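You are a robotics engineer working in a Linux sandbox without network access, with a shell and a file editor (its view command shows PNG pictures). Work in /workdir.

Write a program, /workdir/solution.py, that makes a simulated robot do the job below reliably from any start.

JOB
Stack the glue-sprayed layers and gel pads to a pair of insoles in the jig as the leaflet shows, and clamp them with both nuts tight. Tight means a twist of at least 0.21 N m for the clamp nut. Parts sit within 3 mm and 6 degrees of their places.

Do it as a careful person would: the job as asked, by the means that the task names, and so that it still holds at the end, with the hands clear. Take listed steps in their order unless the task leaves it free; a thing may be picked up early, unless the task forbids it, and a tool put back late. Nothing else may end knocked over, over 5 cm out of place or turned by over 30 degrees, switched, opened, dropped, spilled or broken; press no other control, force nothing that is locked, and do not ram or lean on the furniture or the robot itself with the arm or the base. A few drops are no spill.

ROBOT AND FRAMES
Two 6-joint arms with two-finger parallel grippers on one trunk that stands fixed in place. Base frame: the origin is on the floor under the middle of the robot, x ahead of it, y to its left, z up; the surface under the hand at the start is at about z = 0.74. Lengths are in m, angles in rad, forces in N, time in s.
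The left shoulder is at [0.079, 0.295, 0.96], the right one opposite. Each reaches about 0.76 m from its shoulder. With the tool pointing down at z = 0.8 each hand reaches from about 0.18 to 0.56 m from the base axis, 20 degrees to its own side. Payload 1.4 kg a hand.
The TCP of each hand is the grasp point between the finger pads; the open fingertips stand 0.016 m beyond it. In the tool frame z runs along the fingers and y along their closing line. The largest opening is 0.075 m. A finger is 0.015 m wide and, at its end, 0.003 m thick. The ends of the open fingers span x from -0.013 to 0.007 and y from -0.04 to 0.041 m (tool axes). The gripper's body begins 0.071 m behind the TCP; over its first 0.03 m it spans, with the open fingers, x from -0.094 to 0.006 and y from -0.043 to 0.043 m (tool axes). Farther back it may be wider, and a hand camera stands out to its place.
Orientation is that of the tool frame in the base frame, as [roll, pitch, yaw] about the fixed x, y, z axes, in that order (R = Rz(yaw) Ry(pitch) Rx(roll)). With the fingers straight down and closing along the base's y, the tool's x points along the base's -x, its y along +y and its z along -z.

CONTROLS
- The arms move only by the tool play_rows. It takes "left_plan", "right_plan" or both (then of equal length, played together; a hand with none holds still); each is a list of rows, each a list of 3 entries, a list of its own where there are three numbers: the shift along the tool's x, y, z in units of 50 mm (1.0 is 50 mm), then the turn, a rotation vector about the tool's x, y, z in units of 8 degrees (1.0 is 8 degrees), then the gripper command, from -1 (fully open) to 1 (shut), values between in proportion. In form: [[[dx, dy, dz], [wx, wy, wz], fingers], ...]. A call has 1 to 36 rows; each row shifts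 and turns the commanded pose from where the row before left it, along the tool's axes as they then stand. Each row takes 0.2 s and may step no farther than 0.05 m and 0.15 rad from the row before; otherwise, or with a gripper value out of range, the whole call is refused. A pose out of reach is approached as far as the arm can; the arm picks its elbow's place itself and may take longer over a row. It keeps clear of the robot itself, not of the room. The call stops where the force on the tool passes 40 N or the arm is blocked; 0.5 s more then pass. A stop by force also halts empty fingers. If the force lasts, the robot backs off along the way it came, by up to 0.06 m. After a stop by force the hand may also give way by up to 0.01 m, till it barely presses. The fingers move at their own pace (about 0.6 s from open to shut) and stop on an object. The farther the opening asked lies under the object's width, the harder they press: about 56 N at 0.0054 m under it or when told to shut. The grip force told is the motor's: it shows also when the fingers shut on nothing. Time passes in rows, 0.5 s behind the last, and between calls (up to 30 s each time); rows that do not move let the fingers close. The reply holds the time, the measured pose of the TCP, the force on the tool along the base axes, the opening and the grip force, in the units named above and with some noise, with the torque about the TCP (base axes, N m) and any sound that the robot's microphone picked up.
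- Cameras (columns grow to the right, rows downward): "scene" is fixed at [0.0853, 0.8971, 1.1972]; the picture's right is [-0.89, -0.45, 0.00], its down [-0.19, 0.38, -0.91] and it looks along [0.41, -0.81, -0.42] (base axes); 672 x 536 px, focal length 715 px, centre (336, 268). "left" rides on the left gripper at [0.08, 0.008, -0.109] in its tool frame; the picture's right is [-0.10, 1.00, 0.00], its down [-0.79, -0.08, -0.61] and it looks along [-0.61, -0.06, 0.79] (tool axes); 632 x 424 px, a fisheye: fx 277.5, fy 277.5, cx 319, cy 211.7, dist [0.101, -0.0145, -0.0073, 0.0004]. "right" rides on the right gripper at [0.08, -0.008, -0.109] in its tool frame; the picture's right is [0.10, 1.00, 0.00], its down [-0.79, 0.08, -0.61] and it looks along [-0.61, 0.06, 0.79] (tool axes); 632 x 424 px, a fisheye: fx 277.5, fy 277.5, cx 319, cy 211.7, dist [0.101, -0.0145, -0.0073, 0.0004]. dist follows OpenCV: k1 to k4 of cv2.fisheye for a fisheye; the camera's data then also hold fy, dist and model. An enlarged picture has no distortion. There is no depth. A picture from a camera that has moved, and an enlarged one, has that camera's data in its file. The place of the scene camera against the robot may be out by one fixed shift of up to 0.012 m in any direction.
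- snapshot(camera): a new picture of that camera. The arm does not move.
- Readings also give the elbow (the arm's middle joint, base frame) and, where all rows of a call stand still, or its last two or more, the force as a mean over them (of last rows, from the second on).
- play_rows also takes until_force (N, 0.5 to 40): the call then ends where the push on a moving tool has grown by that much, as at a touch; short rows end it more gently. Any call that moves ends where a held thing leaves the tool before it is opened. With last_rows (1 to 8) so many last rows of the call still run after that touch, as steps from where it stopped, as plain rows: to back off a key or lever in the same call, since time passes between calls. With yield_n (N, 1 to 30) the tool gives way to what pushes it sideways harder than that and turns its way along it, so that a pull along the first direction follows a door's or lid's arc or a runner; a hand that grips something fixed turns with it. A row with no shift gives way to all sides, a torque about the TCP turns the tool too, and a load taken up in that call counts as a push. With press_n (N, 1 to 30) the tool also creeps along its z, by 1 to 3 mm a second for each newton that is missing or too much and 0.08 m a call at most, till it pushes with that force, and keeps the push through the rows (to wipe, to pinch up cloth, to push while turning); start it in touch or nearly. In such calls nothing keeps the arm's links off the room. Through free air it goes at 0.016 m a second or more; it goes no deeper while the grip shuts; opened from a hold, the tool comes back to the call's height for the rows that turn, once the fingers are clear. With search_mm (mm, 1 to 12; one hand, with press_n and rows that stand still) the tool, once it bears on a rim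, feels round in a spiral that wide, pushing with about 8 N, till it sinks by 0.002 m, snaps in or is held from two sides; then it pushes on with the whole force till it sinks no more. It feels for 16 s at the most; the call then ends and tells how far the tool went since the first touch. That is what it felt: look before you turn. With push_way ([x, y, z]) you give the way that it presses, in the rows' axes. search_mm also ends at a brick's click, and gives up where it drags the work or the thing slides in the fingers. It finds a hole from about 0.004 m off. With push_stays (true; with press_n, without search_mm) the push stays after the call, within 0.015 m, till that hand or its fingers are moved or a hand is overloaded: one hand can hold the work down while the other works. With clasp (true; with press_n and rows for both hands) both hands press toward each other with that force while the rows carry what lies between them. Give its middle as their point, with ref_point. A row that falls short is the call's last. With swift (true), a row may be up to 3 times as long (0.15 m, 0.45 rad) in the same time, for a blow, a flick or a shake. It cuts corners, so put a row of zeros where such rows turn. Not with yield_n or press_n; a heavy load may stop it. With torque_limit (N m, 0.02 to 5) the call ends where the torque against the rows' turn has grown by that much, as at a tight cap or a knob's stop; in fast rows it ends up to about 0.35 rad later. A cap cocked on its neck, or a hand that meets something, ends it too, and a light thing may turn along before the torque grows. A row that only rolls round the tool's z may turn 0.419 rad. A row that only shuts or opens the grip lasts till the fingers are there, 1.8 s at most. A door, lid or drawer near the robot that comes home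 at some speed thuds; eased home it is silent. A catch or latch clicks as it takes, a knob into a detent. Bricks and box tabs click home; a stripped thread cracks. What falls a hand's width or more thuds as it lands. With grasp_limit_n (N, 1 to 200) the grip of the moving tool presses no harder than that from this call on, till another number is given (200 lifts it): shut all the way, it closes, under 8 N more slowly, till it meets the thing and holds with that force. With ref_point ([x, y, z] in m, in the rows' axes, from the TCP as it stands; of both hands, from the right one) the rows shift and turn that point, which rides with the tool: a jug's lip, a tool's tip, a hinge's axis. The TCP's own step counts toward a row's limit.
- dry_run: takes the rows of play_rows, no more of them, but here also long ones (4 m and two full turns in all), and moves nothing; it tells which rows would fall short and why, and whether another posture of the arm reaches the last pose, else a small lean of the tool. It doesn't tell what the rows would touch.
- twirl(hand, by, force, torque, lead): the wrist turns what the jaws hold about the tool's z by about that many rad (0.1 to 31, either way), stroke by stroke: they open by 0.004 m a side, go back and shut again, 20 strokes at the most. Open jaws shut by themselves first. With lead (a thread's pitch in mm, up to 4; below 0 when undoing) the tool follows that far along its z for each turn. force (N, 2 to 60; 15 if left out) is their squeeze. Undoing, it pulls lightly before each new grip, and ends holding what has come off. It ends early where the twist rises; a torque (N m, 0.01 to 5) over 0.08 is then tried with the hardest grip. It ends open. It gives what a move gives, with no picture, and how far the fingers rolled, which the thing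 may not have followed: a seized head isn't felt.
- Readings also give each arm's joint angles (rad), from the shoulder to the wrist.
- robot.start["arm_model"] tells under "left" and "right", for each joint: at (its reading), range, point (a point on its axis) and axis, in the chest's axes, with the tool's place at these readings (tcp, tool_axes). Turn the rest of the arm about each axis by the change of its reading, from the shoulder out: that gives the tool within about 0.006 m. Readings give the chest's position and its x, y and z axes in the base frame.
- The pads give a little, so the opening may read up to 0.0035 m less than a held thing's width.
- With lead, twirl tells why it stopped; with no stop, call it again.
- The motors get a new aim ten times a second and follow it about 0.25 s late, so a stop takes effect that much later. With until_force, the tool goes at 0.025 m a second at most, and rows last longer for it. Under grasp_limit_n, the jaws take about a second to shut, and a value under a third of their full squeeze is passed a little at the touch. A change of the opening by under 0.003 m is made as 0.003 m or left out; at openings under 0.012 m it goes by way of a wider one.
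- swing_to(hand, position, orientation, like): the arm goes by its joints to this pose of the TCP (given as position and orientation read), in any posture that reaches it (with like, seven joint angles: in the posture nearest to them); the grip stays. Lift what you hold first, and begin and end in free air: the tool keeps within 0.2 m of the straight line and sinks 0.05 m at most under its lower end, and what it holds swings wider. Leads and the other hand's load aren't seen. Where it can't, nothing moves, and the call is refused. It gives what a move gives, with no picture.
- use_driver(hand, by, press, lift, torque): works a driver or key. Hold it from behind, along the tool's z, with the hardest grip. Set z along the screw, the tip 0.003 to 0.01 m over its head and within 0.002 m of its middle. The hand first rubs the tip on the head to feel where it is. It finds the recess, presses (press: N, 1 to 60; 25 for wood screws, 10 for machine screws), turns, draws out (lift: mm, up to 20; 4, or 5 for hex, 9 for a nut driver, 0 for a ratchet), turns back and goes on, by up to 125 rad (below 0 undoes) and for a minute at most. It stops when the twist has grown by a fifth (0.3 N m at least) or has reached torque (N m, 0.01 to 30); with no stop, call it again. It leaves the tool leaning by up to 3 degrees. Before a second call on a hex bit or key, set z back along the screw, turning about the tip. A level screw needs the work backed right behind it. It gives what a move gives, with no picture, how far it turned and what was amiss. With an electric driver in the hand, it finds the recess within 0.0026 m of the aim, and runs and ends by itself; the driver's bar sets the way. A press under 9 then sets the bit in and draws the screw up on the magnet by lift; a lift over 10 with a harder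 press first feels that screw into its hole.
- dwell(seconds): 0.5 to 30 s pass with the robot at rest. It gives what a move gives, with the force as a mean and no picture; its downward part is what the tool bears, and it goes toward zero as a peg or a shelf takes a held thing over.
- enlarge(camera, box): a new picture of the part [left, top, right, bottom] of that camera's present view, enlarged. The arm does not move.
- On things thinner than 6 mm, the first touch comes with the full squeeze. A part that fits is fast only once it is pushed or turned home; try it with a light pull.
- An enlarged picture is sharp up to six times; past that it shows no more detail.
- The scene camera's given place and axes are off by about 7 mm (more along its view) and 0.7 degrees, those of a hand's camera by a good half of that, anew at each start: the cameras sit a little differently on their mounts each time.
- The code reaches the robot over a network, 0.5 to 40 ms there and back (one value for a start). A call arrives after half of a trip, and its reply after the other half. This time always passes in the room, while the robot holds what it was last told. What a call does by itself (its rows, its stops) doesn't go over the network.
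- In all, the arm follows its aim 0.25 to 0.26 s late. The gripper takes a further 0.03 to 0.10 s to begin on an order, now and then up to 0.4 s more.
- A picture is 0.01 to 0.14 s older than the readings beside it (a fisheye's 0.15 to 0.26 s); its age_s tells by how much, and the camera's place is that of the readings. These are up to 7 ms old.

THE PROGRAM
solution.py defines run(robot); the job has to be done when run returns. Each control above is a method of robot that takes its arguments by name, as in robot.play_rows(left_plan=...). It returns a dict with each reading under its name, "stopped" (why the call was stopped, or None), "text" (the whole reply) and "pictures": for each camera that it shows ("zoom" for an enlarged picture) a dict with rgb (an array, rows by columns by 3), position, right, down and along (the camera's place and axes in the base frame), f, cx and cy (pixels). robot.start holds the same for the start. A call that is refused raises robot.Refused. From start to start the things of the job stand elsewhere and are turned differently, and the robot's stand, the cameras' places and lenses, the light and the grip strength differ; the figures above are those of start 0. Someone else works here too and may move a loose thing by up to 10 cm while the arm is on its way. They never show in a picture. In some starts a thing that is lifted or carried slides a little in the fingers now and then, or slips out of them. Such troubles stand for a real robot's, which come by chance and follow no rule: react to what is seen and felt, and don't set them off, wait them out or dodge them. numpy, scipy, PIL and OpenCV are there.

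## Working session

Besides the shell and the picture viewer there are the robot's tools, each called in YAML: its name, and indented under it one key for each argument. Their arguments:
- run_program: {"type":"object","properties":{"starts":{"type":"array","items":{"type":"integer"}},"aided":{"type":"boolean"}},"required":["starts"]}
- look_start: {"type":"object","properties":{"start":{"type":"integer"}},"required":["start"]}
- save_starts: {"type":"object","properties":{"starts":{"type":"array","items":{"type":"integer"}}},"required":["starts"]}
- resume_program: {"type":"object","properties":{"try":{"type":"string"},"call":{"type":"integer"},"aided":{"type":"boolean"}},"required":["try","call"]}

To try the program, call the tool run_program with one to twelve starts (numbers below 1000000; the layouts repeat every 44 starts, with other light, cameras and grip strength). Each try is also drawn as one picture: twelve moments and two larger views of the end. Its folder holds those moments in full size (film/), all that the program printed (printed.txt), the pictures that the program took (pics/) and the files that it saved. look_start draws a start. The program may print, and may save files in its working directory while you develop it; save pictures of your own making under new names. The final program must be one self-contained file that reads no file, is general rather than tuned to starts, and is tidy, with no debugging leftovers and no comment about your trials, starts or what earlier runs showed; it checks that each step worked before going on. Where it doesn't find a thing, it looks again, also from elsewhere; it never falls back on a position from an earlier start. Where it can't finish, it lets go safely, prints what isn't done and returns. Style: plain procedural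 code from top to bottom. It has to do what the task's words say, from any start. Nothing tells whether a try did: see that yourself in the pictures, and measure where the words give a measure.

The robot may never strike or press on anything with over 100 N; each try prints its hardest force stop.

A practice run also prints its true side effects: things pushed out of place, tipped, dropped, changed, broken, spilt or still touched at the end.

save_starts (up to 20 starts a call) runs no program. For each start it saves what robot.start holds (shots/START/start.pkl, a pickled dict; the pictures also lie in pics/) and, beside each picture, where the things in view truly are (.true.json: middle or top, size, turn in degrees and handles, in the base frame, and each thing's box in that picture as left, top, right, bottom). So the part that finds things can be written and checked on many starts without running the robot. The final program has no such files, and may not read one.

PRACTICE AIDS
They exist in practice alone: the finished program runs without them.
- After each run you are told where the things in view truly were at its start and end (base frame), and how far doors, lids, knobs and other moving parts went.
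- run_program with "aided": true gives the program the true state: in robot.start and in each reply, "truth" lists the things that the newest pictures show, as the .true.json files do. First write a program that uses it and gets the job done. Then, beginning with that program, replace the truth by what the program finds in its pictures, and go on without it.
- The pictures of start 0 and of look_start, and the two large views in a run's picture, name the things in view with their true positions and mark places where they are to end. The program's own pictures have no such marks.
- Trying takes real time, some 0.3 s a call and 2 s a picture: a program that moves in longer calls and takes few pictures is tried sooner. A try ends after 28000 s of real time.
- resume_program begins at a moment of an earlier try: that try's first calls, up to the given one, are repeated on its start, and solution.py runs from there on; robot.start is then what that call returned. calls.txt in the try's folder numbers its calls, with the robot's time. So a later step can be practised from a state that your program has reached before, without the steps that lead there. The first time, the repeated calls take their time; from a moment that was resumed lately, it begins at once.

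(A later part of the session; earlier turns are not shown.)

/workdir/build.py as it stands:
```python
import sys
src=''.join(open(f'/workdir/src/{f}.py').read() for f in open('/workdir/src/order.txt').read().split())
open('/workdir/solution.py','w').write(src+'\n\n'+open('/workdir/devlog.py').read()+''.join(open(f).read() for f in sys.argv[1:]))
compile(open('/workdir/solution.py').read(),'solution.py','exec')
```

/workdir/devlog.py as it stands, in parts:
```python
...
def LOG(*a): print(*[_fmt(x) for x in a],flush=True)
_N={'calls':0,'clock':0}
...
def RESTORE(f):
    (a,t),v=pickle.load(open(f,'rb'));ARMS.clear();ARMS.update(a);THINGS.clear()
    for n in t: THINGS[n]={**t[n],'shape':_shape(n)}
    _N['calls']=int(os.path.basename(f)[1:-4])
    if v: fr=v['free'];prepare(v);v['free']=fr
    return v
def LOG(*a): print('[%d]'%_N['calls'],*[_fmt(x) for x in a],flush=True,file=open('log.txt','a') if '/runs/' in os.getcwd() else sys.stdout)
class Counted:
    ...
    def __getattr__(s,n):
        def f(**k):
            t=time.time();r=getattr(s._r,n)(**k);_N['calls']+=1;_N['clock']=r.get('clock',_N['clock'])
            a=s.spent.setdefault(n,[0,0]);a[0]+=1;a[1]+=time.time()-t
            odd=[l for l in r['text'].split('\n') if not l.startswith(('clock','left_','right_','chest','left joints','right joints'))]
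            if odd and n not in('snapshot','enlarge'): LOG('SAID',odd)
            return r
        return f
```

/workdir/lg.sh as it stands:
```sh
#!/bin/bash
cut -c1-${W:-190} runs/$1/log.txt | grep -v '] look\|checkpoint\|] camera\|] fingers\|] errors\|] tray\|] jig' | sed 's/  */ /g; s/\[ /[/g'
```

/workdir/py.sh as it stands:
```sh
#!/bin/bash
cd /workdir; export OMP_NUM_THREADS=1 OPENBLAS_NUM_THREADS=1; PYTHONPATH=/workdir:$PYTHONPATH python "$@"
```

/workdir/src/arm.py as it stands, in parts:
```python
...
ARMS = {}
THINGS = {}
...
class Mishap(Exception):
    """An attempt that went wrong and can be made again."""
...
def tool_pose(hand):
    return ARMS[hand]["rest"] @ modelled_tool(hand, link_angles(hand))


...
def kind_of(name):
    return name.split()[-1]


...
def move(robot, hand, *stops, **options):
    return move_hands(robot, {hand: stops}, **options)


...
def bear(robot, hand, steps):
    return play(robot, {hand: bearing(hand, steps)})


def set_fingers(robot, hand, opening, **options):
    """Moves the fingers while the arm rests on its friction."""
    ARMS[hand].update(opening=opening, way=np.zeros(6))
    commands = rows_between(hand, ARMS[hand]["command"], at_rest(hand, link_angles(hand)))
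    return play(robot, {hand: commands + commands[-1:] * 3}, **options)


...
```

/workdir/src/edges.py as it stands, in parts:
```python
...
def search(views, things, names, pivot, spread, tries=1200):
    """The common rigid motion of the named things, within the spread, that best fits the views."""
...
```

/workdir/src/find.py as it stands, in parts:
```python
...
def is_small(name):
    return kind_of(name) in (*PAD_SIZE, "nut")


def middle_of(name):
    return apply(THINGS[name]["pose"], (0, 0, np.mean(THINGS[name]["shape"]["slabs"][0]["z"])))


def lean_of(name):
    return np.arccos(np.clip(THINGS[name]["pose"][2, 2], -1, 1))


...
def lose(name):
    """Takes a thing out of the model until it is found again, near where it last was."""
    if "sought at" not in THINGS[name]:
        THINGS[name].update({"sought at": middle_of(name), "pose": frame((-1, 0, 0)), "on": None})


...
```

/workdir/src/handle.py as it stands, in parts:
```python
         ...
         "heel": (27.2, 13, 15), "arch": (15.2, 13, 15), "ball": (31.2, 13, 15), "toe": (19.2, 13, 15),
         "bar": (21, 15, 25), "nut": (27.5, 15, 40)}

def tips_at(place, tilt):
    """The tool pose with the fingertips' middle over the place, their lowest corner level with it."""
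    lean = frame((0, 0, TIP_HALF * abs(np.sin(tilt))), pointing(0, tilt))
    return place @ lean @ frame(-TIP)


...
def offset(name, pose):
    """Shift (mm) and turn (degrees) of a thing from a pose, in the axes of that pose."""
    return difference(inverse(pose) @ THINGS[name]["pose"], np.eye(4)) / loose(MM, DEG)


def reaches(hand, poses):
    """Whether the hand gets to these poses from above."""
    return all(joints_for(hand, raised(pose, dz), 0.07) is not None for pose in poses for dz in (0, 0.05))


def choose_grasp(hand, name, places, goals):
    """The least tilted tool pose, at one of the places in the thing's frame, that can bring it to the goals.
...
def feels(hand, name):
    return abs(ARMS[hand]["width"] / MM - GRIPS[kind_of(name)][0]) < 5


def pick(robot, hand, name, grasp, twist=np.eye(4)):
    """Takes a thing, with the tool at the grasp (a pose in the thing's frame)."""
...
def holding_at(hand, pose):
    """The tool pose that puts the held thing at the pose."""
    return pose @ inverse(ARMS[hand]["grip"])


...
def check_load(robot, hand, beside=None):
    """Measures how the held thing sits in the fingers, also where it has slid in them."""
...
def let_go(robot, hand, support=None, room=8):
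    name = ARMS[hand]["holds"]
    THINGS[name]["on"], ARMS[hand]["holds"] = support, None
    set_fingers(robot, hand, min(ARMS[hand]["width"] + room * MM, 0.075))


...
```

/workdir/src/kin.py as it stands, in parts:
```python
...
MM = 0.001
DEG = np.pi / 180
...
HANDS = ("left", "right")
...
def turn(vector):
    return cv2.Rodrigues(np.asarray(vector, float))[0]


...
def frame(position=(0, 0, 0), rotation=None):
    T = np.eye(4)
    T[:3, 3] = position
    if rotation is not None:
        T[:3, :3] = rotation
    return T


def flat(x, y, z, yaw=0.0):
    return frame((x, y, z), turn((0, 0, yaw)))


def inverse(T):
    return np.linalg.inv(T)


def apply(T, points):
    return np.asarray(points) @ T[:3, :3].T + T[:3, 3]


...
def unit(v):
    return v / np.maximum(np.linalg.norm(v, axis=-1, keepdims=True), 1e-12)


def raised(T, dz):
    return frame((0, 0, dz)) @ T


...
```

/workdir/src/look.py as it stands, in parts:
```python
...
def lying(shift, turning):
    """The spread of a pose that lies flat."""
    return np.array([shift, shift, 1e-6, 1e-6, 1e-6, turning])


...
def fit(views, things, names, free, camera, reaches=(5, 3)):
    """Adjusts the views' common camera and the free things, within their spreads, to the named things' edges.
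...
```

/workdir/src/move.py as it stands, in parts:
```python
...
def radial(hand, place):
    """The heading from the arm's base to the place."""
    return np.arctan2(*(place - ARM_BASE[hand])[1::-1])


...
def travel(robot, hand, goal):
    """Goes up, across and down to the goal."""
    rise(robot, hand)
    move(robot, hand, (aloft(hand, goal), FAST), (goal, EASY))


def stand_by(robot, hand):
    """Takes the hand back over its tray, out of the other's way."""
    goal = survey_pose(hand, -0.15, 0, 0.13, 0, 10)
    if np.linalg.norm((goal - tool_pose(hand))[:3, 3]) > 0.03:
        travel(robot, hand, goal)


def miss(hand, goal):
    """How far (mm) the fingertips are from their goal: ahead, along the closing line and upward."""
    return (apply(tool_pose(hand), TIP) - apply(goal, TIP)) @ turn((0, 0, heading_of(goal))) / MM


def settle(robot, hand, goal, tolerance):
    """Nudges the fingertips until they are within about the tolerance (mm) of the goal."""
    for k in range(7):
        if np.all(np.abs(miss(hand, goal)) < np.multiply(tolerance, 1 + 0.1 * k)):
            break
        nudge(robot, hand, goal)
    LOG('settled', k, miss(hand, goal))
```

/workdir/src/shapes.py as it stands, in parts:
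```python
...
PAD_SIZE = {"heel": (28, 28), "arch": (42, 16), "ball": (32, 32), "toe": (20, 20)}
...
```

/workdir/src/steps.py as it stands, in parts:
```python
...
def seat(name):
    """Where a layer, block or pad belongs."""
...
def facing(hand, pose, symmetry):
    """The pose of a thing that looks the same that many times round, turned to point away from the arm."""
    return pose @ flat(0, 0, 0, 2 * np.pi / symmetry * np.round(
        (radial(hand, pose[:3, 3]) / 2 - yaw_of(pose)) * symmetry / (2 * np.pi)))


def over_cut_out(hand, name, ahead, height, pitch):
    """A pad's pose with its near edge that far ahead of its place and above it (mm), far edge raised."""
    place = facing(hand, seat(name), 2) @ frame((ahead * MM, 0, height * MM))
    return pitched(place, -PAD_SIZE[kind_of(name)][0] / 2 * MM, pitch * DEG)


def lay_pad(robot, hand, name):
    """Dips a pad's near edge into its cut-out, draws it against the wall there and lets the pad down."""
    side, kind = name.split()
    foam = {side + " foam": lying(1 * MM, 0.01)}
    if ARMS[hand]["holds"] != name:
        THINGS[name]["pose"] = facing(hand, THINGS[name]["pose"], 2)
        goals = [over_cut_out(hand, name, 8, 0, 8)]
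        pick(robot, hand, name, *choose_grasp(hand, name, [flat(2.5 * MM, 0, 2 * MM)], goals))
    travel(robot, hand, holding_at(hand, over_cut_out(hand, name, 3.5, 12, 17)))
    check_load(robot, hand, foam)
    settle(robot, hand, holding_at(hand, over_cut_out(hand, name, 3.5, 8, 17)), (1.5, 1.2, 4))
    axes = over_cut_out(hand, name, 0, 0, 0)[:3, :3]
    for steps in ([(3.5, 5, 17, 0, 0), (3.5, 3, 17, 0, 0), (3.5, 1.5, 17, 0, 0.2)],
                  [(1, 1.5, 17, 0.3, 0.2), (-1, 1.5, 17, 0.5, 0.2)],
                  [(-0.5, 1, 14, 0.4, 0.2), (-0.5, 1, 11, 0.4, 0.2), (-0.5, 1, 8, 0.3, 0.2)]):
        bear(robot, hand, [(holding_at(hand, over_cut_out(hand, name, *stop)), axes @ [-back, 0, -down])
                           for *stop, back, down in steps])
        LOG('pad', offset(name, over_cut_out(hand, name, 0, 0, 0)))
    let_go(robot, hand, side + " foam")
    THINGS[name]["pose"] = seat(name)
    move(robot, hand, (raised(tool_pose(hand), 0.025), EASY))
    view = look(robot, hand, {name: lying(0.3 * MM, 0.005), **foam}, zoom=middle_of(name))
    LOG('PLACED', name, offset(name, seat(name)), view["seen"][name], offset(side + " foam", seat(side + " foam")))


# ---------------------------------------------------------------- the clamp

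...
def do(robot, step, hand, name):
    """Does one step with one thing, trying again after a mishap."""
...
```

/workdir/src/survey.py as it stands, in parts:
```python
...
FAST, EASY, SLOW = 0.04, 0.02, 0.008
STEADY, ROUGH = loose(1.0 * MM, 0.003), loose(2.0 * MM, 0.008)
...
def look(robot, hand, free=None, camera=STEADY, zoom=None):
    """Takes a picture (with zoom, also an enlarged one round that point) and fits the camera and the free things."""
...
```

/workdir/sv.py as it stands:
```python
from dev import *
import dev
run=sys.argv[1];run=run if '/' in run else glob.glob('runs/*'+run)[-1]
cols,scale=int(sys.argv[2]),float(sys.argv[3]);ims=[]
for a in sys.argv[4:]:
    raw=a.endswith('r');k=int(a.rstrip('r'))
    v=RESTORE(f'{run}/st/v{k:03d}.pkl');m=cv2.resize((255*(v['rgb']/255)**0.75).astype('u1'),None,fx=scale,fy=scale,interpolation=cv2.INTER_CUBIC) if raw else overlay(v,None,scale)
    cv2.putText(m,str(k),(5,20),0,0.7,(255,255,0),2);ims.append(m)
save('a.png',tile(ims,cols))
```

```bash
cd /workdir && python - <<'E'
s=open('src/steps.py').read()
a=s.index('def lay_pad(');b=s.index('# ---------------------------------------------------------------- the clamp')
new='''def touching(hand, point):
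    """The least tilted tool pose with the fingertips on the point."""
    for tilt in np.arange(0, 48, 2) * DEG:
        pose = tips_at(flat(*point, radial(hand, point) / 2), tilt)
        if reaches(hand, [frame((0.012, 0, 0)) @ pose]):
            return pose
    raise Mishap(f"the {hand} hand doesn't reach {np.round(point, 3)}")


def is_seated(robot, hand, name):
    """Whether a pad lies flush in its cut-out; if not, finds how it leans on the rim or lies on the foam."""
    pad, (length, width) = THINGS[name], PAD_SIZE[kind_of(name)]
    spin = 1 if length > width else 1e-6
    pad["pose"] = seat(name)
    view = look(robot, hand, {pad["on"]: lying(1 * MM, 0.01)}, ROUGH, zoom=middle_of(name))
    home = seat(name)

    def best(guesses, spread, reach):
        results = []
        for pad["pose"] in guesses:
            count, share = fit([view], THINGS, [name], {name: spread}, STEADY / 1000, reach)[0][name]
            results.append(((share - 0.5) * count, share, pad["pose"]))
        return max(results, key=lambda result: result[0])[1:]

    ways = [np.array([np.cos(angle), np.sin(angle), 0]) for angle in np.arange(12) * np.pi / 6]
    flush = best([home @ frame(0.5 * MM * way) for way in ways], lying(0.4 * MM, 0.02 * spin), (5, 3, 3))[0]
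    pad["pose"] = raised(home, 5 * MM)
    guesses = [search([view], THINGS, [name], pad["pose"], [0.018, 0.018, 0, 0, 0, 0.4 * spin])[0] @ pad["pose"]]
    for way in ways:
        lean = np.arcsin(5 / (width + (length - width) * abs(way[0])))
        guesses += [home @ frame((out * way + [0, 0, 2.5]) * MM, turn(np.cross(way, (0, 0, lean)))) for out in (1, 3)]
    proud, pad["pose"] = best(guesses, np.array([0.7 * MM, 0.7 * MM, 0.1 * MM, 0.015, 0.015, 0.04 * spin]), (12, 7, 4, 3))
    LOG('PAD', name, flush, proud, offset(name, home))
    if flush > max(0.7, proud - 0.15):
        pad["pose"] = home
        return True
    return False


def rub_in(robot, hand, name):
    """Drags a pad toward its cut-out under the shut fingertips and presses it home."""
    top, goal = apply(THINGS[name]["pose"], (0, 0, 5 * MM)), apply(seat(name), (0, 0, 5 * MM))
    way = unit((goal - top + 0.03 * THINGS[name]["pose"][:3, 2]) * [1, 1, 0])
    start = touching(hand, top)
    ARMS[hand]["opening"] = 0
    move(robot, hand, (raised(start, 0.012), EASY), (raised(start, 0.004), SLOW))
    settle(robot, hand, raised(start, 0.003), (1.5, 1.5, 3))
    end = frame(goal - top + 2 * MM * way) @ start
    for steps in RUB(start, end, way):
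        bear(robot, hand, steps)
        LOG('rub', miss(hand, frame(goal - top) @ start))
    move(robot, hand, (raised(start, 0.025), EASY))


def lay_pad(robot, hand, name):
    """Dips a pad's near edge into its cut-out, draws it against the wall there and lets the pad down."""
    side, kind = name.split()
    foam = {side + " foam": lying(1 * MM, 0.01)}
    if ARMS[hand]["holds"] != name:
        THINGS[name]["pose"] = facing(hand, THINGS[name]["pose"], 2)
        goals = [over_cut_out(hand, name, 8, 0, 8)]
        pick(robot, hand, name, *choose_grasp(hand, name, [flat(2.5 * MM, 0, 2 * MM)], goals))
    travel(robot, hand, holding_at(hand, over_cut_out(hand, name, 3.5, 12, 17)))
    check_load(robot, hand, foam)
    settle(robot, hand, holding_at(hand, over_cut_out(hand, name, 3.5, 8, 17)), (1.5, 1.2, 4))
    axes = over_cut_out(hand, name, 0, 0, 0)[:3, :3]
    for steps in ([(3.5, 5, 17, 0, 0), (3.5, 3, 17, 0, 0), (3.5, 1.5, 17, 0, 0.2)],
                  [(1, 1.5, 17, 0.3, 0.2), (-1, 1.5, 17, 0.5, 0.2)],
                  [(-0.5, 1, 14, 0.4, 0.2), (-0.5, 1, 11, 0.4, 0.2), (-0.5, 1, 8, 0.3, 0.2)]):
        bear(robot, hand, [(holding_at(hand, over_cut_out(hand, name, *stop)), axes @ [-back, 0, -down])
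                           for *stop, back, down in steps])
        LOG('pad', offset(name, over_cut_out(hand, name, 0, 0, 0)))
    let_go(robot, hand, side + " foam")
    move(robot, hand, (raised(tool_pose(hand), 0.025), EASY))


'''
open('src/steps.py','w').write(s[:a]+new+s[b:])
d=open('devlog.py').read()
d=d.replace("            return r\n        return f","            if r.get('truth'): _N['truth']=r['truth']\n            return r\n        return f")
d+='''
def TRUTH(n):
    t=_N.get('truth')
    if not t: return
    if isinstance(t,dict): t=[x for v in t.values() for x in (v['things'] if isinstance(v,dict) else v)] if 'things' not in t else t['things']
    c=[x for x in t if kind_of(n) in x['name']]
    if c:
        x=min(c,key=lambda x:np.linalg.norm(np.array(x['centre'])-middle_of(n)));LOG('   truth',n,str(x['centre']),x.get('tilt'))
def RESUME(robot,f):
    robot=Counted(robot);RESTORE('/workdir/runs/'+f);return robot
'''
open('devlog.py','w').write(d)
E
cat > exp/p1.py <<'E'
def RUB(start,end,way):
    N=2.0
    mid=lambda s:frame(s*(end-start)[:3,3])@start
    return [[(start,[0,0,-0.5]),(raised(start,-MM),[0,0,-N]),(raised(start,-MM),[0,0,-N])],
            [(mid(s),np.array([0,0,-N])+way*N*f) for s,f in((0.3,0.5),(0.6,1),(1,1.2),(1,1.2))],
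            [(mid(0.7),np.array([0,0,-6]))]*3]
def run(robot):
    robot=RESUME(robot,'033_start22/st/c371.pkl')
    for h,k in (('right','ball'),('right','heel'),('right','arch'),('left','heel')):
        n=h+' '+k
        stand_by(robot,'left' if h=='right' else 'right')
        ARMS[h]['opening']=0.04
        travel(robot,h,raised(touching(h,apply(seat(n),(0,0,5*MM))),0.025))
        for t in range(4):
            ok=is_seated(robot,h,n);TRUTH(n)
            if ok or t==3: break
            rub_in(robot,h,n)
E
python build.py exp/p1.py
```

```text
(no output)
```

resume_program:
  try: "033_start22"
  call: 371
  aided: true

```text
start 22: the program ran to its end; ended at 808 s after 45 calls; force stops 0; side effects: none; picture: runs/034_start22/film.png
truly, at the start (base frame, m): lay-up jig middle [0.595, 0.01, 0.772], turned -90.0 degrees; left-foot fibre board middle [0.627, 0.209, 0.758], turned -91.0 degrees; left-foot cut-out foam layer middle [0.629, 0.309, 0.759], turned -91.0 degrees; left-foot top cover middle [0.63, 0.409, 0.758], turned -91.0 degrees; left-foot press block middle [0.465, 0.256, 0.756], turned -1.0 degrees; heel gel pad middle [0.502, 0.43, 0.758], turned -91.0 degrees; arch gel pad middle [0.434, 0.441, 0.758], turned -91.0 degrees; ball gel pad middle [0.429, 0.391, 0.758], turned -91.0 degrees; toe gel pad middle [0.498, 0.383, 0.758], turned -91.0 degrees; right-foot fibre board middle [0.617, -0.212, 0.758], turned -95.0 degrees; right-foot cut-out foam layer middle [0.609, -0.312, 0.759], turned -95.0 degrees; right-foot top cover middle [0.601, -0.412, 0.758], turned -95.0 degrees; right-foot press block middle [0.452, -0.244, 0.756], turned 175.0 degrees; heel gel pad middle [0.472, -0.42, 0.758], turned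 -95.0 degrees; arch gel pad middle [0.403, -0.425, 0.758], turned -95.0 degrees; ball gel pad middle [0.402, -0.375, 0.758], turned -95.0 degrees
truly, at the end (base frame, m): lay-up jig middle [0.473, 0.017, 0.772], turned -90.0 degrees; left-foot fibre board middle [0.472, 0.069, 0.755], turned -90.0 degrees; left-foot cut-out foam layer middle [0.472, 0.07, 0.759], turned -89.0 degrees; left-foot top cover middle [0.63, 0.409, 0.758], turned -91.0 degrees; left-foot press block middle [0.465, 0.256, 0.756], turned -1.0 degrees; heel gel pad middle [0.405, 0.061, 0.759], turned -91.0 degrees; arch gel pad middle [0.458, 0.069, 0.759], turned -88.0 degrees; ball gel pad middle [0.507, 0.071, 0.759], turned -89.0 degrees; toe gel pad middle [0.545, 0.069, 0.759], turned -76.0 degrees; right-foot fibre board middle [0.475, -0.034, 0.755], turned -90.0 degrees; right-foot cut-out foam layer middle [0.476, -0.034, 0.759], turned -90.0 degrees; right-foot top cover middle [0.601, -0.412, 0.758], turned -95.0 degrees; right-foot press block middle [0.452, -0.244, 0.756], turned 175.0 degrees; heel gel pad middle [0.409, -0.026, 0.759], turned -90.0 degrees; arch gel pad middle [0.457, -0.033, 0.762], turned -88.0 degrees; ball gel pad middle [0.511, -0.035, 0.759], turned -91.0 degrees
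```

```bash
cd /workdir; ./lg.sh 034_start22; ./py.sh sv.py 034_start22 4 0.6 $(grep 'PAD right arch' runs/034_start22/log.txt | sed 's/\[\([0-9]*\)\].*/\1/')
```

```text
[375] PAD right ball 0.69 0.89 [-1.0 -0.9 2.5 -6.0 5.6 -0.2]
[375] truth right ball [0.508, -0.037, 0.761] 8
[376] settled 0 [-1.1 -0.0 -1.4]
[377] rub [-2.7 -0.9 -0.9]
[378] rub [5.0 2.9 -0.5]
[379] rub [5.2 3.4 -0.4]
[382] PAD right ball 0.92 0.64 [-4.0 -1.0 4.9 -0.2 0.7 -0.0]
[382] truth right ball [0.51, -0.035, 0.759] 0
[386] PAD right heel 0.80 0.71 [-2.7 -1.2 5.0 -0.0 -0.0 -0.0]
[386] truth right heel [0.408, -0.026, 0.759] 0
[390] PAD right arch 0.38 0.91 [-7.4 -2.6 5.1 0.4 -0.0 0.8]
[390] truth right arch [0.453, -0.037, 0.764] 0
[391] settled 0 [-0.3 0.9 1.2]
[392] rub [-9.3 -0.6 4.5]
[393] rub [4.0 3.4 2.4]
[394] rub [9.5 4.8 1.5]
[397] PAD right arch 0.56 0.74 [-4.7 -0.6 5.0 -1.1 0.2 1.9]
[397] truth right arch [0.455, -0.034, 0.762] 9
[398] settled 0 [-0.8 0.6 -0.3]
[399] rub [-6.2 1.1 3.0]
[400] rub [2.3 2.0 2.2]
[401] rub [3.2 2.1 1.9]
[404] PAD right arch 0.56 0.89 [-4.6 0.0 2.5 -0.3 8.3 2.8]
[404] truth right arch [0.457, -0.034, 0.762] 9
[405] settled 0 [-1.3 0.1 -1.9]
[406] rub [-5.1 1.2 3.1]
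[407] rub [1.4 1.2 2.1]
[408] rub [2.2 1.2 2.2]
[411] PAD right arch 0.53 0.98 [-4.1 0.5 2.5 2.5 7.7 1.9]
[411] truth right arch [0.457, -0.033, 0.762] 9
[416] PAD left heel 0.84 0.70 [-2.3 1.3 5.0 -0.3 -0.1 -0.0]
[416] truth left heel [0.405, 0.061, 0.759] 0
```

View /workdir/pics/a.png

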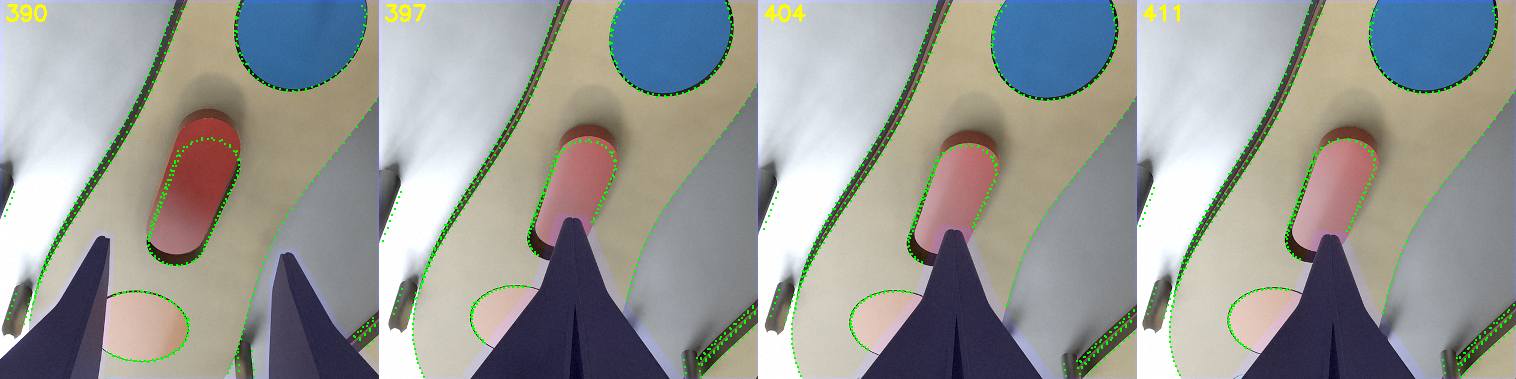

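```bash
cd /workdir && grep -E '^\[(22[7-9]|23[0-9])\]' runs/033_start26/log.txt | cut -c1-260; ./py.sh sv.py 033_start26 2 1.4 231 237
```

```text
[227] look zoom left [-0.8 -0.3 -0.7 0.9 1.2 -2.7] Lboard:170/0.75 Lblock:250/0.94 Larch:136/0.60 Rboard:130/0.77 Rfoam:313/0.81 Rarch:68/0.74 jig:450/0.84 Lnut:163/0.91 Lheel:118/0.75 Lfoam:527/0.75
[227] PLACED left heel [-0.4 -0.2 -0.0 0.0 0.0 0.0] 118/0.75 [-2.2 0.8 -0.0 -0.0 0.0 0.8]
[227] === checkpoint left heel clock 443.40 real 438 cpu 31
[229] grasp right heel 8.00 0.00
[231] look right [-0.2 0.7 1.0 -2.8 -0.2 -0.3] Rtray:62/0.79 Rcover:174/0.78 Rblock:207/0.93 Rball:92/1.00 Rtoe:60/0.97 bar:304/0.70 Rnut:135/0.99 Rheel:84/0.99 ODD 
[231] BEFORE right heel 84/0.99
[233] settled 1 [-1.3 0.3 0.7]
[234] GRIP right heel 22.40
[237] look right [-0.1 -1.8 0.7 -0.0 -0.5 0.5] Lboard:133/0.93 Lfoam:399/0.86 Lblock:244/0.92 Lheel:53/0.85 Larch:68/0.78 Rboard:106/0.77 Rblock:257/0.95 Rarch:19/0.84 jig:477/0.72 Lnut:162/0.90 Rheel:69/0.33 Rfoam:226/0.84 ODD 
[237] LOAD right heel 83/0.69 [13.9 -0.4 16.1 0.0 17.8 0.0] 0.00
[237] MISHAP the right heel doesn't sit right in the fingers
```

View /workdir/pics/a.png

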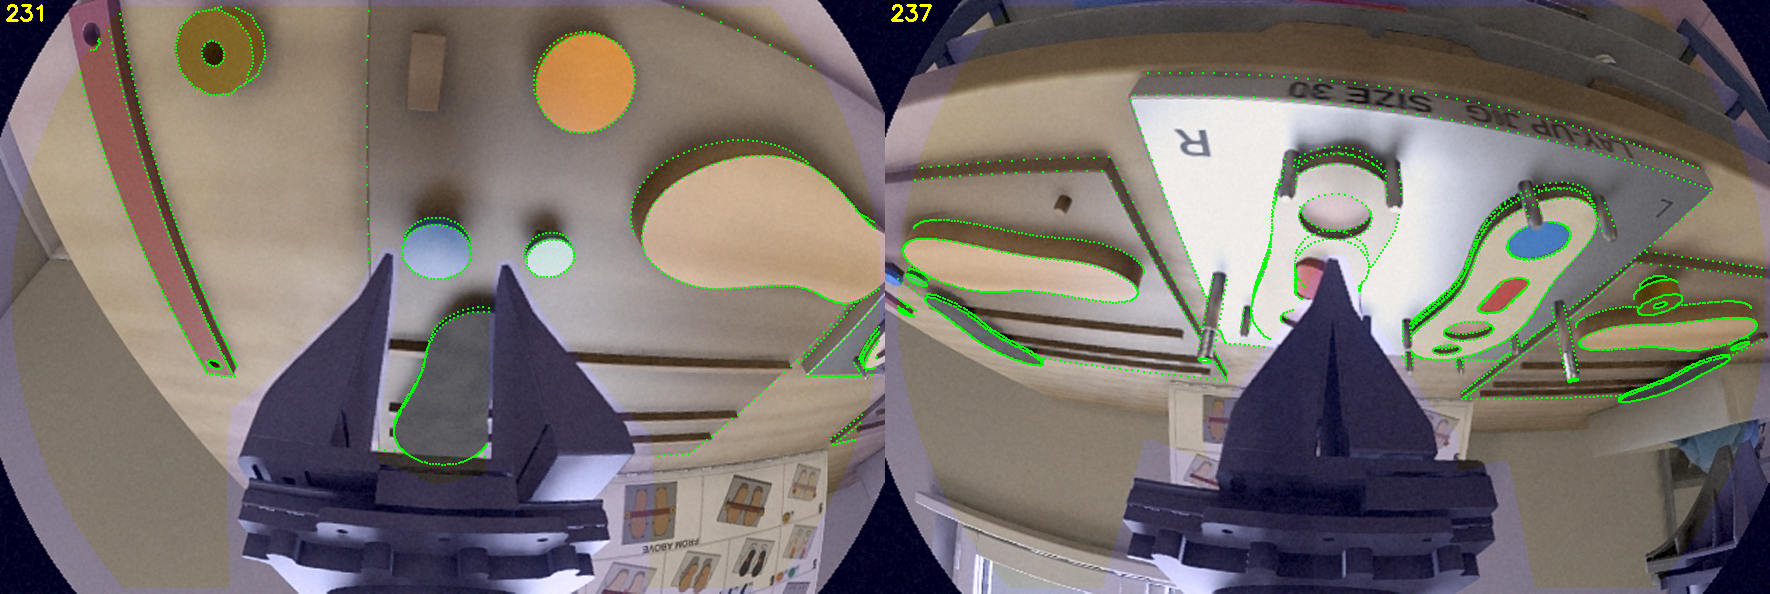

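```bash
cd /workdir && python - <<'E'
s=open('src/steps.py').read()
a=s.index('def rub_in(');b=s.index('# ---------------------------------------------------------------- the clamp')
new='''def push_in(robot, hand, name):
    """Pushes the raised edge of a leaning pad off the rim of its cut-out, and presses the pad home."""
    goal, (length, width) = apply(seat(name), (0, 0, 5 * MM)), PAD_SIZE[kind_of(name)]
    way = unit((goal - middle_of(name) + 0.02 * THINGS[name]["pose"][:3, 2]) * [1, 1, 0])
    end = goal - seat(name)[:3, 0] * (way @ seat(name)[:3, 0]) ** 3 * (length - width) / 2 * MM
    rim = touching(hand, end - way * width / 2 * MM)

    def tips(inward, height):
        return frame((inward * way + [0, 0, height]) * MM) @ rim

    ARMS[hand]["opening"] = 0
    move(robot, hand, (tips(-14, 14), EASY), (tips(-14, 2.5), SLOW))
    settle(robot, hand, tips(-14, 1.5), (2, 2, 1.2))
    bear(robot, hand, [(tips(inward, 1.2), 0.2 * way) for inward in (-11, -8, -5, -2)])
    LOG('pushed', miss(hand, tips(0, 0)), way)
    move(robot, hand, (tips(-9, 3), SLOW), (tips(-4, 12), SLOW), (tips(5, 10), SLOW))
    bear(robot, hand, [(tips(5, height), [0, 0, -force]) for height, force in ((6, 0), (3, 0), (0, 1), (0, 2.5), (0, 2.5))])
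    LOG('pressed', miss(hand, tips(5, 0)))
    move(robot, hand, (tips(5, 25), EASY))
    set_fingers(robot, hand, 0.04)


def dip_pad(robot, hand, name):
    """Dips the held pad's near edge into its cut-out and draws it against the wall; returns whether it has caught."""
    pitch = 20
    place = over_cut_out(hand, name, 0, 0, 0)

    def go(steps):
        bear(robot, hand, [(holding_at(hand, over_cut_out(hand, name, ahead, height, pitch)), place[:3, :3] @ [-back, 0, -down])
                           for ahead, height, back, down in steps])
        edge = [-PAD_SIZE[kind_of(name)][0] / 2 * MM, 0, 0]
        LOG('pad', (apply(inverse(place) @ THINGS[name]["pose"], edge) - edge) / MM)
        return (apply(inverse(place) @ THINGS[name]["pose"], edge) - edge) / MM

    move(robot, hand, (holding_at(hand, over_cut_out(hand, name, 4.5, 11, pitch)), EASY))
    check_load(robot, hand, {name.split()[0] + " foam": lying(1 * MM, 0.01)})
    settle(robot, hand, holding_at(hand, over_cut_out(hand, name, 4.5, 8, pitch)), (1.5, 1.2, 4))
    ahead, aside, height = go([(4.5, 5, 0, 0), (4.5, 3, 0, 0), (4.5, 1.5, 0, 0.2)])
    if height > 3:
        ahead, aside, height = go([(4.5, 1, 0, 0.6)] * 2)
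    if ahead < 1.5 or abs(aside) > 2.5:
        return False
    for pull in (0.5, 0.9):
        ahead, aside, height = go([(2, min(height, 1.5) - 0.3, pull / 2, 0.2), (0, min(height, 1.5) - 0.5, pull, 0.2)])
        if ahead < 2.2:
            break
    return ahead > -1.5


def lay_pad(robot, hand, name):
    """Sets a pad into its cut-out, near edge first, and sees to it that it lies flush."""
    if ARMS[hand]["holds"] != name:
        THINGS[name]["pose"] = facing(hand, THINGS[name]["pose"], 2)
        goals = [over_cut_out(hand, name, 10, 0, 20)]
        pick(robot, hand, name, *choose_grasp(hand, name, [flat(2.5 * MM, 0, 1.2 * MM)], goals))
    travel(robot, hand, holding_at(hand, over_cut_out(hand, name, 4.5, 25, 20)))
    for _ in range(3):
        if dip_pad(robot, hand, name):
            break
    let_go(robot, hand, name.split()[0] + " foam")
    move(robot, hand, (raised(tool_pose(hand), 0.025), EASY))
    for _ in range(4):
        ok = is_seated(robot, hand, name);TRUTH(name)
        if ok:
            return
        if lean_of(name) < 4 * DEG:
            break
        push_in(robot, hand, name)
    raise Mishap(f"the {name} doesn't lie flush in its cut-out")


'''
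s=s[:a]+new+s[b:]
s=s.replace('''        pad["pose"] = home
        return True
    return False''','''        pad["pose"] = home
        return True
    if proud < 0.65:
        lose(name)
        raise Mishap(f"the {name} isn't at its cut-out")
    return False''')
open('src/steps.py','w').write(s)
h=open('src/handle.py').read()
h=h.replace("GRIPS[kind_of(name)][0]) < 5","GRIPS[kind_of(name)][0]) < (2.5 if is_small(name) else 5)").replace('"nut": (27.5, 15, 40)','"nut": (28, 15, 30)')
open('src/handle.py','w').write(h)
E
cat > exp/p2.py <<'E'
def run(robot):
    robot=RESUME(robot,'033_start22/st/c224.pkl')
    for kind in ("arch", "heel", "toe", "ball"):
        for hand in HANDS:
            do(robot, lay_pad, hand, f"{hand} {kind}")
E
ls runs/033_start22/st | grep '^c' | tr '\n' ' '; grep 'checkpoint right foam' runs/033_start22/log.txt; python build.py exp/p2.py
```

```text
c026.pkl c035.pkl c072.pkl c1095.pkl c1097.pkl c114.pkl c140.pkl c153.pkl c169.pkl c206.pkl c221.pkl c242.pkl c258.pkl c277.pkl c297.pkl c315.pkl c333.pkl c354.pkl c371.pkl c388.pkl c406.pkl c420.pkl c437.pkl c453.pkl c467.pkl [221] === checkpoint right foam clock 452.80 real 423 cpu 46
```

```bash
cd /workdir && sed -i 's/c224/c221/' exp/p2.py && python build.py exp/p2.py
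```

```text
(no output)
```

resume_program:
  try: "033_start22"
  call: 221
  aided: true

```text
start 22: the program ran to its end; ended at 768 s after 174 calls; force stops 0; side effects: none; picture: runs/035_start22/film.png
truly, at the start (base frame, m): lay-up jig middle [0.595, 0.01, 0.772], turned -90.0 degrees; left-foot fibre board middle [0.627, 0.209, 0.758], turned -91.0 degrees; left-foot cut-out foam layer middle [0.629, 0.309, 0.759], turned -91.0 degrees; left-foot top cover middle [0.63, 0.409, 0.758], turned -91.0 degrees; left-foot press block middle [0.465, 0.256, 0.756], turned -1.0 degrees; heel gel pad middle [0.502, 0.43, 0.758], turned -91.0 degrees; arch gel pad middle [0.434, 0.441, 0.758], turned -91.0 degrees; ball gel pad middle [0.429, 0.391, 0.758], turned -91.0 degrees; toe gel pad middle [0.498, 0.383, 0.758], turned -91.0 degrees; right-foot fibre board middle [0.617, -0.212, 0.758], turned -95.0 degrees; right-foot cut-out foam layer middle [0.609, -0.312, 0.759], turned -95.0 degrees; right-foot top cover middle [0.601, -0.412, 0.758], turned -95.0 degrees; right-foot press block middle [0.452, -0.244, 0.756], turned 175.0 degrees; heel gel pad middle [0.472, -0.42, 0.758], turned -95.0 degrees; arch gel pad middle [0.403, -0.425, 0.758], turned -95.0 degrees; ball gel pad middle [0.402, -0.375, 0.758], turned -95.0 degrees
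truly, at the end (base frame, m): lay-up jig middle [0.473, 0.017, 0.772], turned -90.0 degrees; left-foot fibre board middle [0.472, 0.069, 0.755], turned -90.0 degrees; left-foot cut-out foam layer middle [0.472, 0.07, 0.759], turned -89.0 degrees; left-foot top cover middle [0.63, 0.409, 0.758], turned -91.0 degrees; left-foot press block middle [0.465, 0.256, 0.756], turned -1.0 degrees; heel gel pad middle [0.406, 0.061, 0.759], turned -89.0 degrees; arch gel pad middle [0.458, 0.069, 0.759], turned -89.0 degrees; ball gel pad middle [0.508, 0.071, 0.759], turned -88.0 degrees; toe gel pad middle [0.545, 0.069, 0.759], turned -90.0 degrees; right-foot fibre board middle [0.473, -0.035, 0.755], turned -89.0 degrees; right-foot cut-out foam layer middle [0.473, -0.036, 0.759], turned -90.0 degrees; right-foot top cover middle [0.601, -0.412, 0.758], turned -95.0 degrees; right-foot press block middle [0.452, -0.244, 0.756], turned 175.0 degrees; heel gel pad middle [0.407, -0.029, 0.759], turned -89.0 degrees; arch gel pad middle [0.459, -0.036, 0.759], turned -89.0 degrees; ball gel pad middle [0.509, -0.036, 0.759], turned -93.0 degrees
```

```bash
cd /workdir; ./lg.sh 035_start22 | grep -v 'BEFORE\|settled\|grasp\|GRIP'
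```

```text
[233] LOAD left arch 46/0.89 [-1.3 -0.1 -1.1 0.0 -0.3 0.0] 15.60
[236] pad [3.3 0.3 1.8]
[237] pad [2.0 0.3 0.7]
[241] PAD left arch 0.99 0.88 [-2.5 -0.0 2.6 -0.2 1.8 0.6]
[241] truth left arch [0.459, 0.068, 0.759] 0
[254] LOAD right arch 48/0.96 [-1.1 -0.2 -2.3 0.0 -1.3 0.0] 15.30
[257] pad [5.2 -0.2 2.1]
[258] pad [1.8 -0.8 0.3]
[262] PAD right arch 0.99 0.82 [-0.6 -0.4 2.5 -4.3 6.8 -0.3]
[262] truth right arch [0.459, -0.035, 0.759] 0
[272] LOAD left heel 60/0.98 [-0.9 -0.2 1.9 0.0 -0.3 0.0] 26.90
[274] pad [4.8 -0.4 0.8]
[275] pad [1.8 0.2 0.4]
[279] PAD left heel 0.97 0.67 [-5.2 0.4 4.9 -0.0 1.5 0.0]
[279] truth left heel [0.406, 0.061, 0.759] 0
[295] LOAD right heel 62/0.98 [0.3 0.1 1.3 0.0 -1.3 0.0] 26.90
[302] pad [1.9 1.4 -0.6]
[303] pad [1.5 0.3 -1.2]
[307] PAD right heel 0.55 0.97 [0.3 -0.3 2.4 -2.6 -8.2 -0.2]
[307] truth right heel [0.408, -0.029, 0.761] 9
[313] pushed [1.3 -0.9 -0.0] [-1.0 0.3 0.0]
[315] pressed [0.4 1.1 -0.8]
[319] PAD right heel 0.87 0.71 [-2.1 -1.0 5.0 0.0 -0.3 -0.0]
[319] truth right heel [0.407, -0.029, 0.759] 0
[330] LOAD left toe 35/0.94 [-1.2 -0.2 0.6 0.0 -0.7 0.0] 19.00
[331] pad [5.8 -0.9 2.9]
[332] pad [1.7 -0.4 1.7]
[336] PAD left toe 0.98 0.68 [-5.1 0.4 5.0 -0.9 0.6 0.0]
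[336] truth left toe [0.545, 0.069, 0.759] 0
[349] LOAD right toe 39/0.92 [1.5 -0.0 -0.2 0.0 0.6 0.0] 19.00
[351] pad [6.3 0.3 1.5]
[352] pad [3.4 -0.4 1.7]
[353] pad [2.6 -1.2 1.7]
[357] PAD right toe 1.00 0.69 [-5.7 -0.5 5.0 -0.4 -0.2 -0.0]
[357] truth right toe [0.545, 0.069, 0.759] 0
[369] LOAD left ball 64/0.98 [-2.9 -0.2 -1.3 0.0 -1.3 0.0] 30.90
[371] pad [4.6 0.3 2.6]
[372] pad [2.4 1.6 2.5]
[373] pad [2.3 -0.2 2.2]
[377] PAD left ball 0.99 0.91 [-2.5 0.1 2.6 -0.2 2.2 -0.0]
[377] truth left ball [0.508, 0.071, 0.759] 0
[387] LOAD right ball 70/0.93 [1.4 0.2 -1.1 0.0 -0.3 0.0] 30.90
[390] pad [4.7 0.8 1.7]
[391] pad [1.9 -0.3 0.4]
[395] PAD right ball 0.97 0.97 [-2.6 -0.0 2.5 -0.1 2.1 -0.0]
[395] truth right ball [0.509, -0.036, 0.759] 0
```

```bash
cd /workdir && grep -E '^\[(487|493|501|507|525|531|557)\] look' runs/033_start22/log.txt | cut -c1-330; ./py.sh sv.py 033_start22 2 1.4 487 493 501 531; grep -n 'force' runs/033_start22/log.txt | cut -c1-200
```

```text
[487] look left [0.3 0.7 -0.7 -4.8 -4.2 0.4] Ltray:94/0.91 Lboard:5/0.40 Lfoam:2/1.00 Lcover:8/0.88 Lblock:128/0.91 Rboard:24/0.83 Rfoam:16/0.69 Rcover:21/0.52 Rblock:66/0.58 jig:118/0.88 Lnut:134/0.90 ODD bar:153/0.30
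[493] look left [-1.7 0.1 -0.1 0.5 -16.7 -3.2] Ltray:101/0.87 Lboard:7/0.71 Lfoam:4/0.75 Lcover:11/0.82 Lblock:131/0.89 Rboard:22/0.95 Rfoam:16/0.75 Rcover:21/0.57 Rblock:63/0.57 jig:135/0.72 bar:143/0.83 Lnut:130/0.28 ODD 
[501] look left [-0.3 0.3 -0.3 1.2 1.1 -1.6] Ltray:94/0.88 Lboard:4/0.50 Lcover:6/0.50 Lblock:126/0.89 Rboard:24/0.92 Rfoam:16/0.62 Rcover:21/0.52 Rblock:64/0.56 jig:130/0.75 bar:148/0.82 Lnut:134/0.21 ODD Lfoam:1/0.00
[507] look left [1.0 -0.1 -0.3 0.3 0.6 -3.7] Ltray:96/0.95 Lboard:4/0.75 Lfoam:1/1.00 Lcover:6/0.50 Lblock:125/0.91 Rboard:27/0.96 Rfoam:16/0.75 Rcover:22/0.59 Rblock:63/0.57 jig:129/0.71 bar:144/0.81 Lnut:133/0.23 ODD 
[525] look left [0.2 -0.2 -0.1 3.8 3.5 -0.5] Ltray:96/0.89 Lboard:5/0.60 Lfoam:1/1.00 Lblock:126/0.90 Rboard:26/1.00 Rfoam:16/0.75 Rcover:22/0.45 Rblock:64/0.53 jig:131/0.77 bar:146/0.56 Lnut:134/0.63 ODD Lcover:8/0.38
[531] look left [1.2 0.5 0.9 -8.6 18.4 -0.7] Ltray:131/0.92 Lboard:78/0.94 Lfoam:79/0.57 Lcover:77/0.86 Lblock:155/0.77 Rboard:114/0.91 Rcover:111/0.53 jig:238/0.58 bar:282/0.67 Lnut:133/0.31 ODD Rfoam:104/0.35 Rblock:202/0.37
[557] look left [0.4 -0.1 -0.9 1.6 -7.8 6.8] Ltray:100/0.92 Lfoam:3/1.00 Lcover:10/0.60 Lblock:130/0.95 Rboard:24/0.71 Rblock:62/0.68 jig:129/0.82 bar:145/0.61 Lnut:134/0.90 ODD Lboard:6/0.33 Rfoam:16/0.19 Rcover:22/0.27
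1044:[1413] SAID ['stops so far: 1, the hardest at 40 N', 'stopped in row 1 (right hand): the force on the tool passed its limit at 40 N (the readings are from after the stop); the commanded pose is n
1045:[1413] MISHAP stopped in row 1 (right hand): the force on the tool passed its limit at 40 N (the readings are from after the stop); the commanded pose is now the measured one
```

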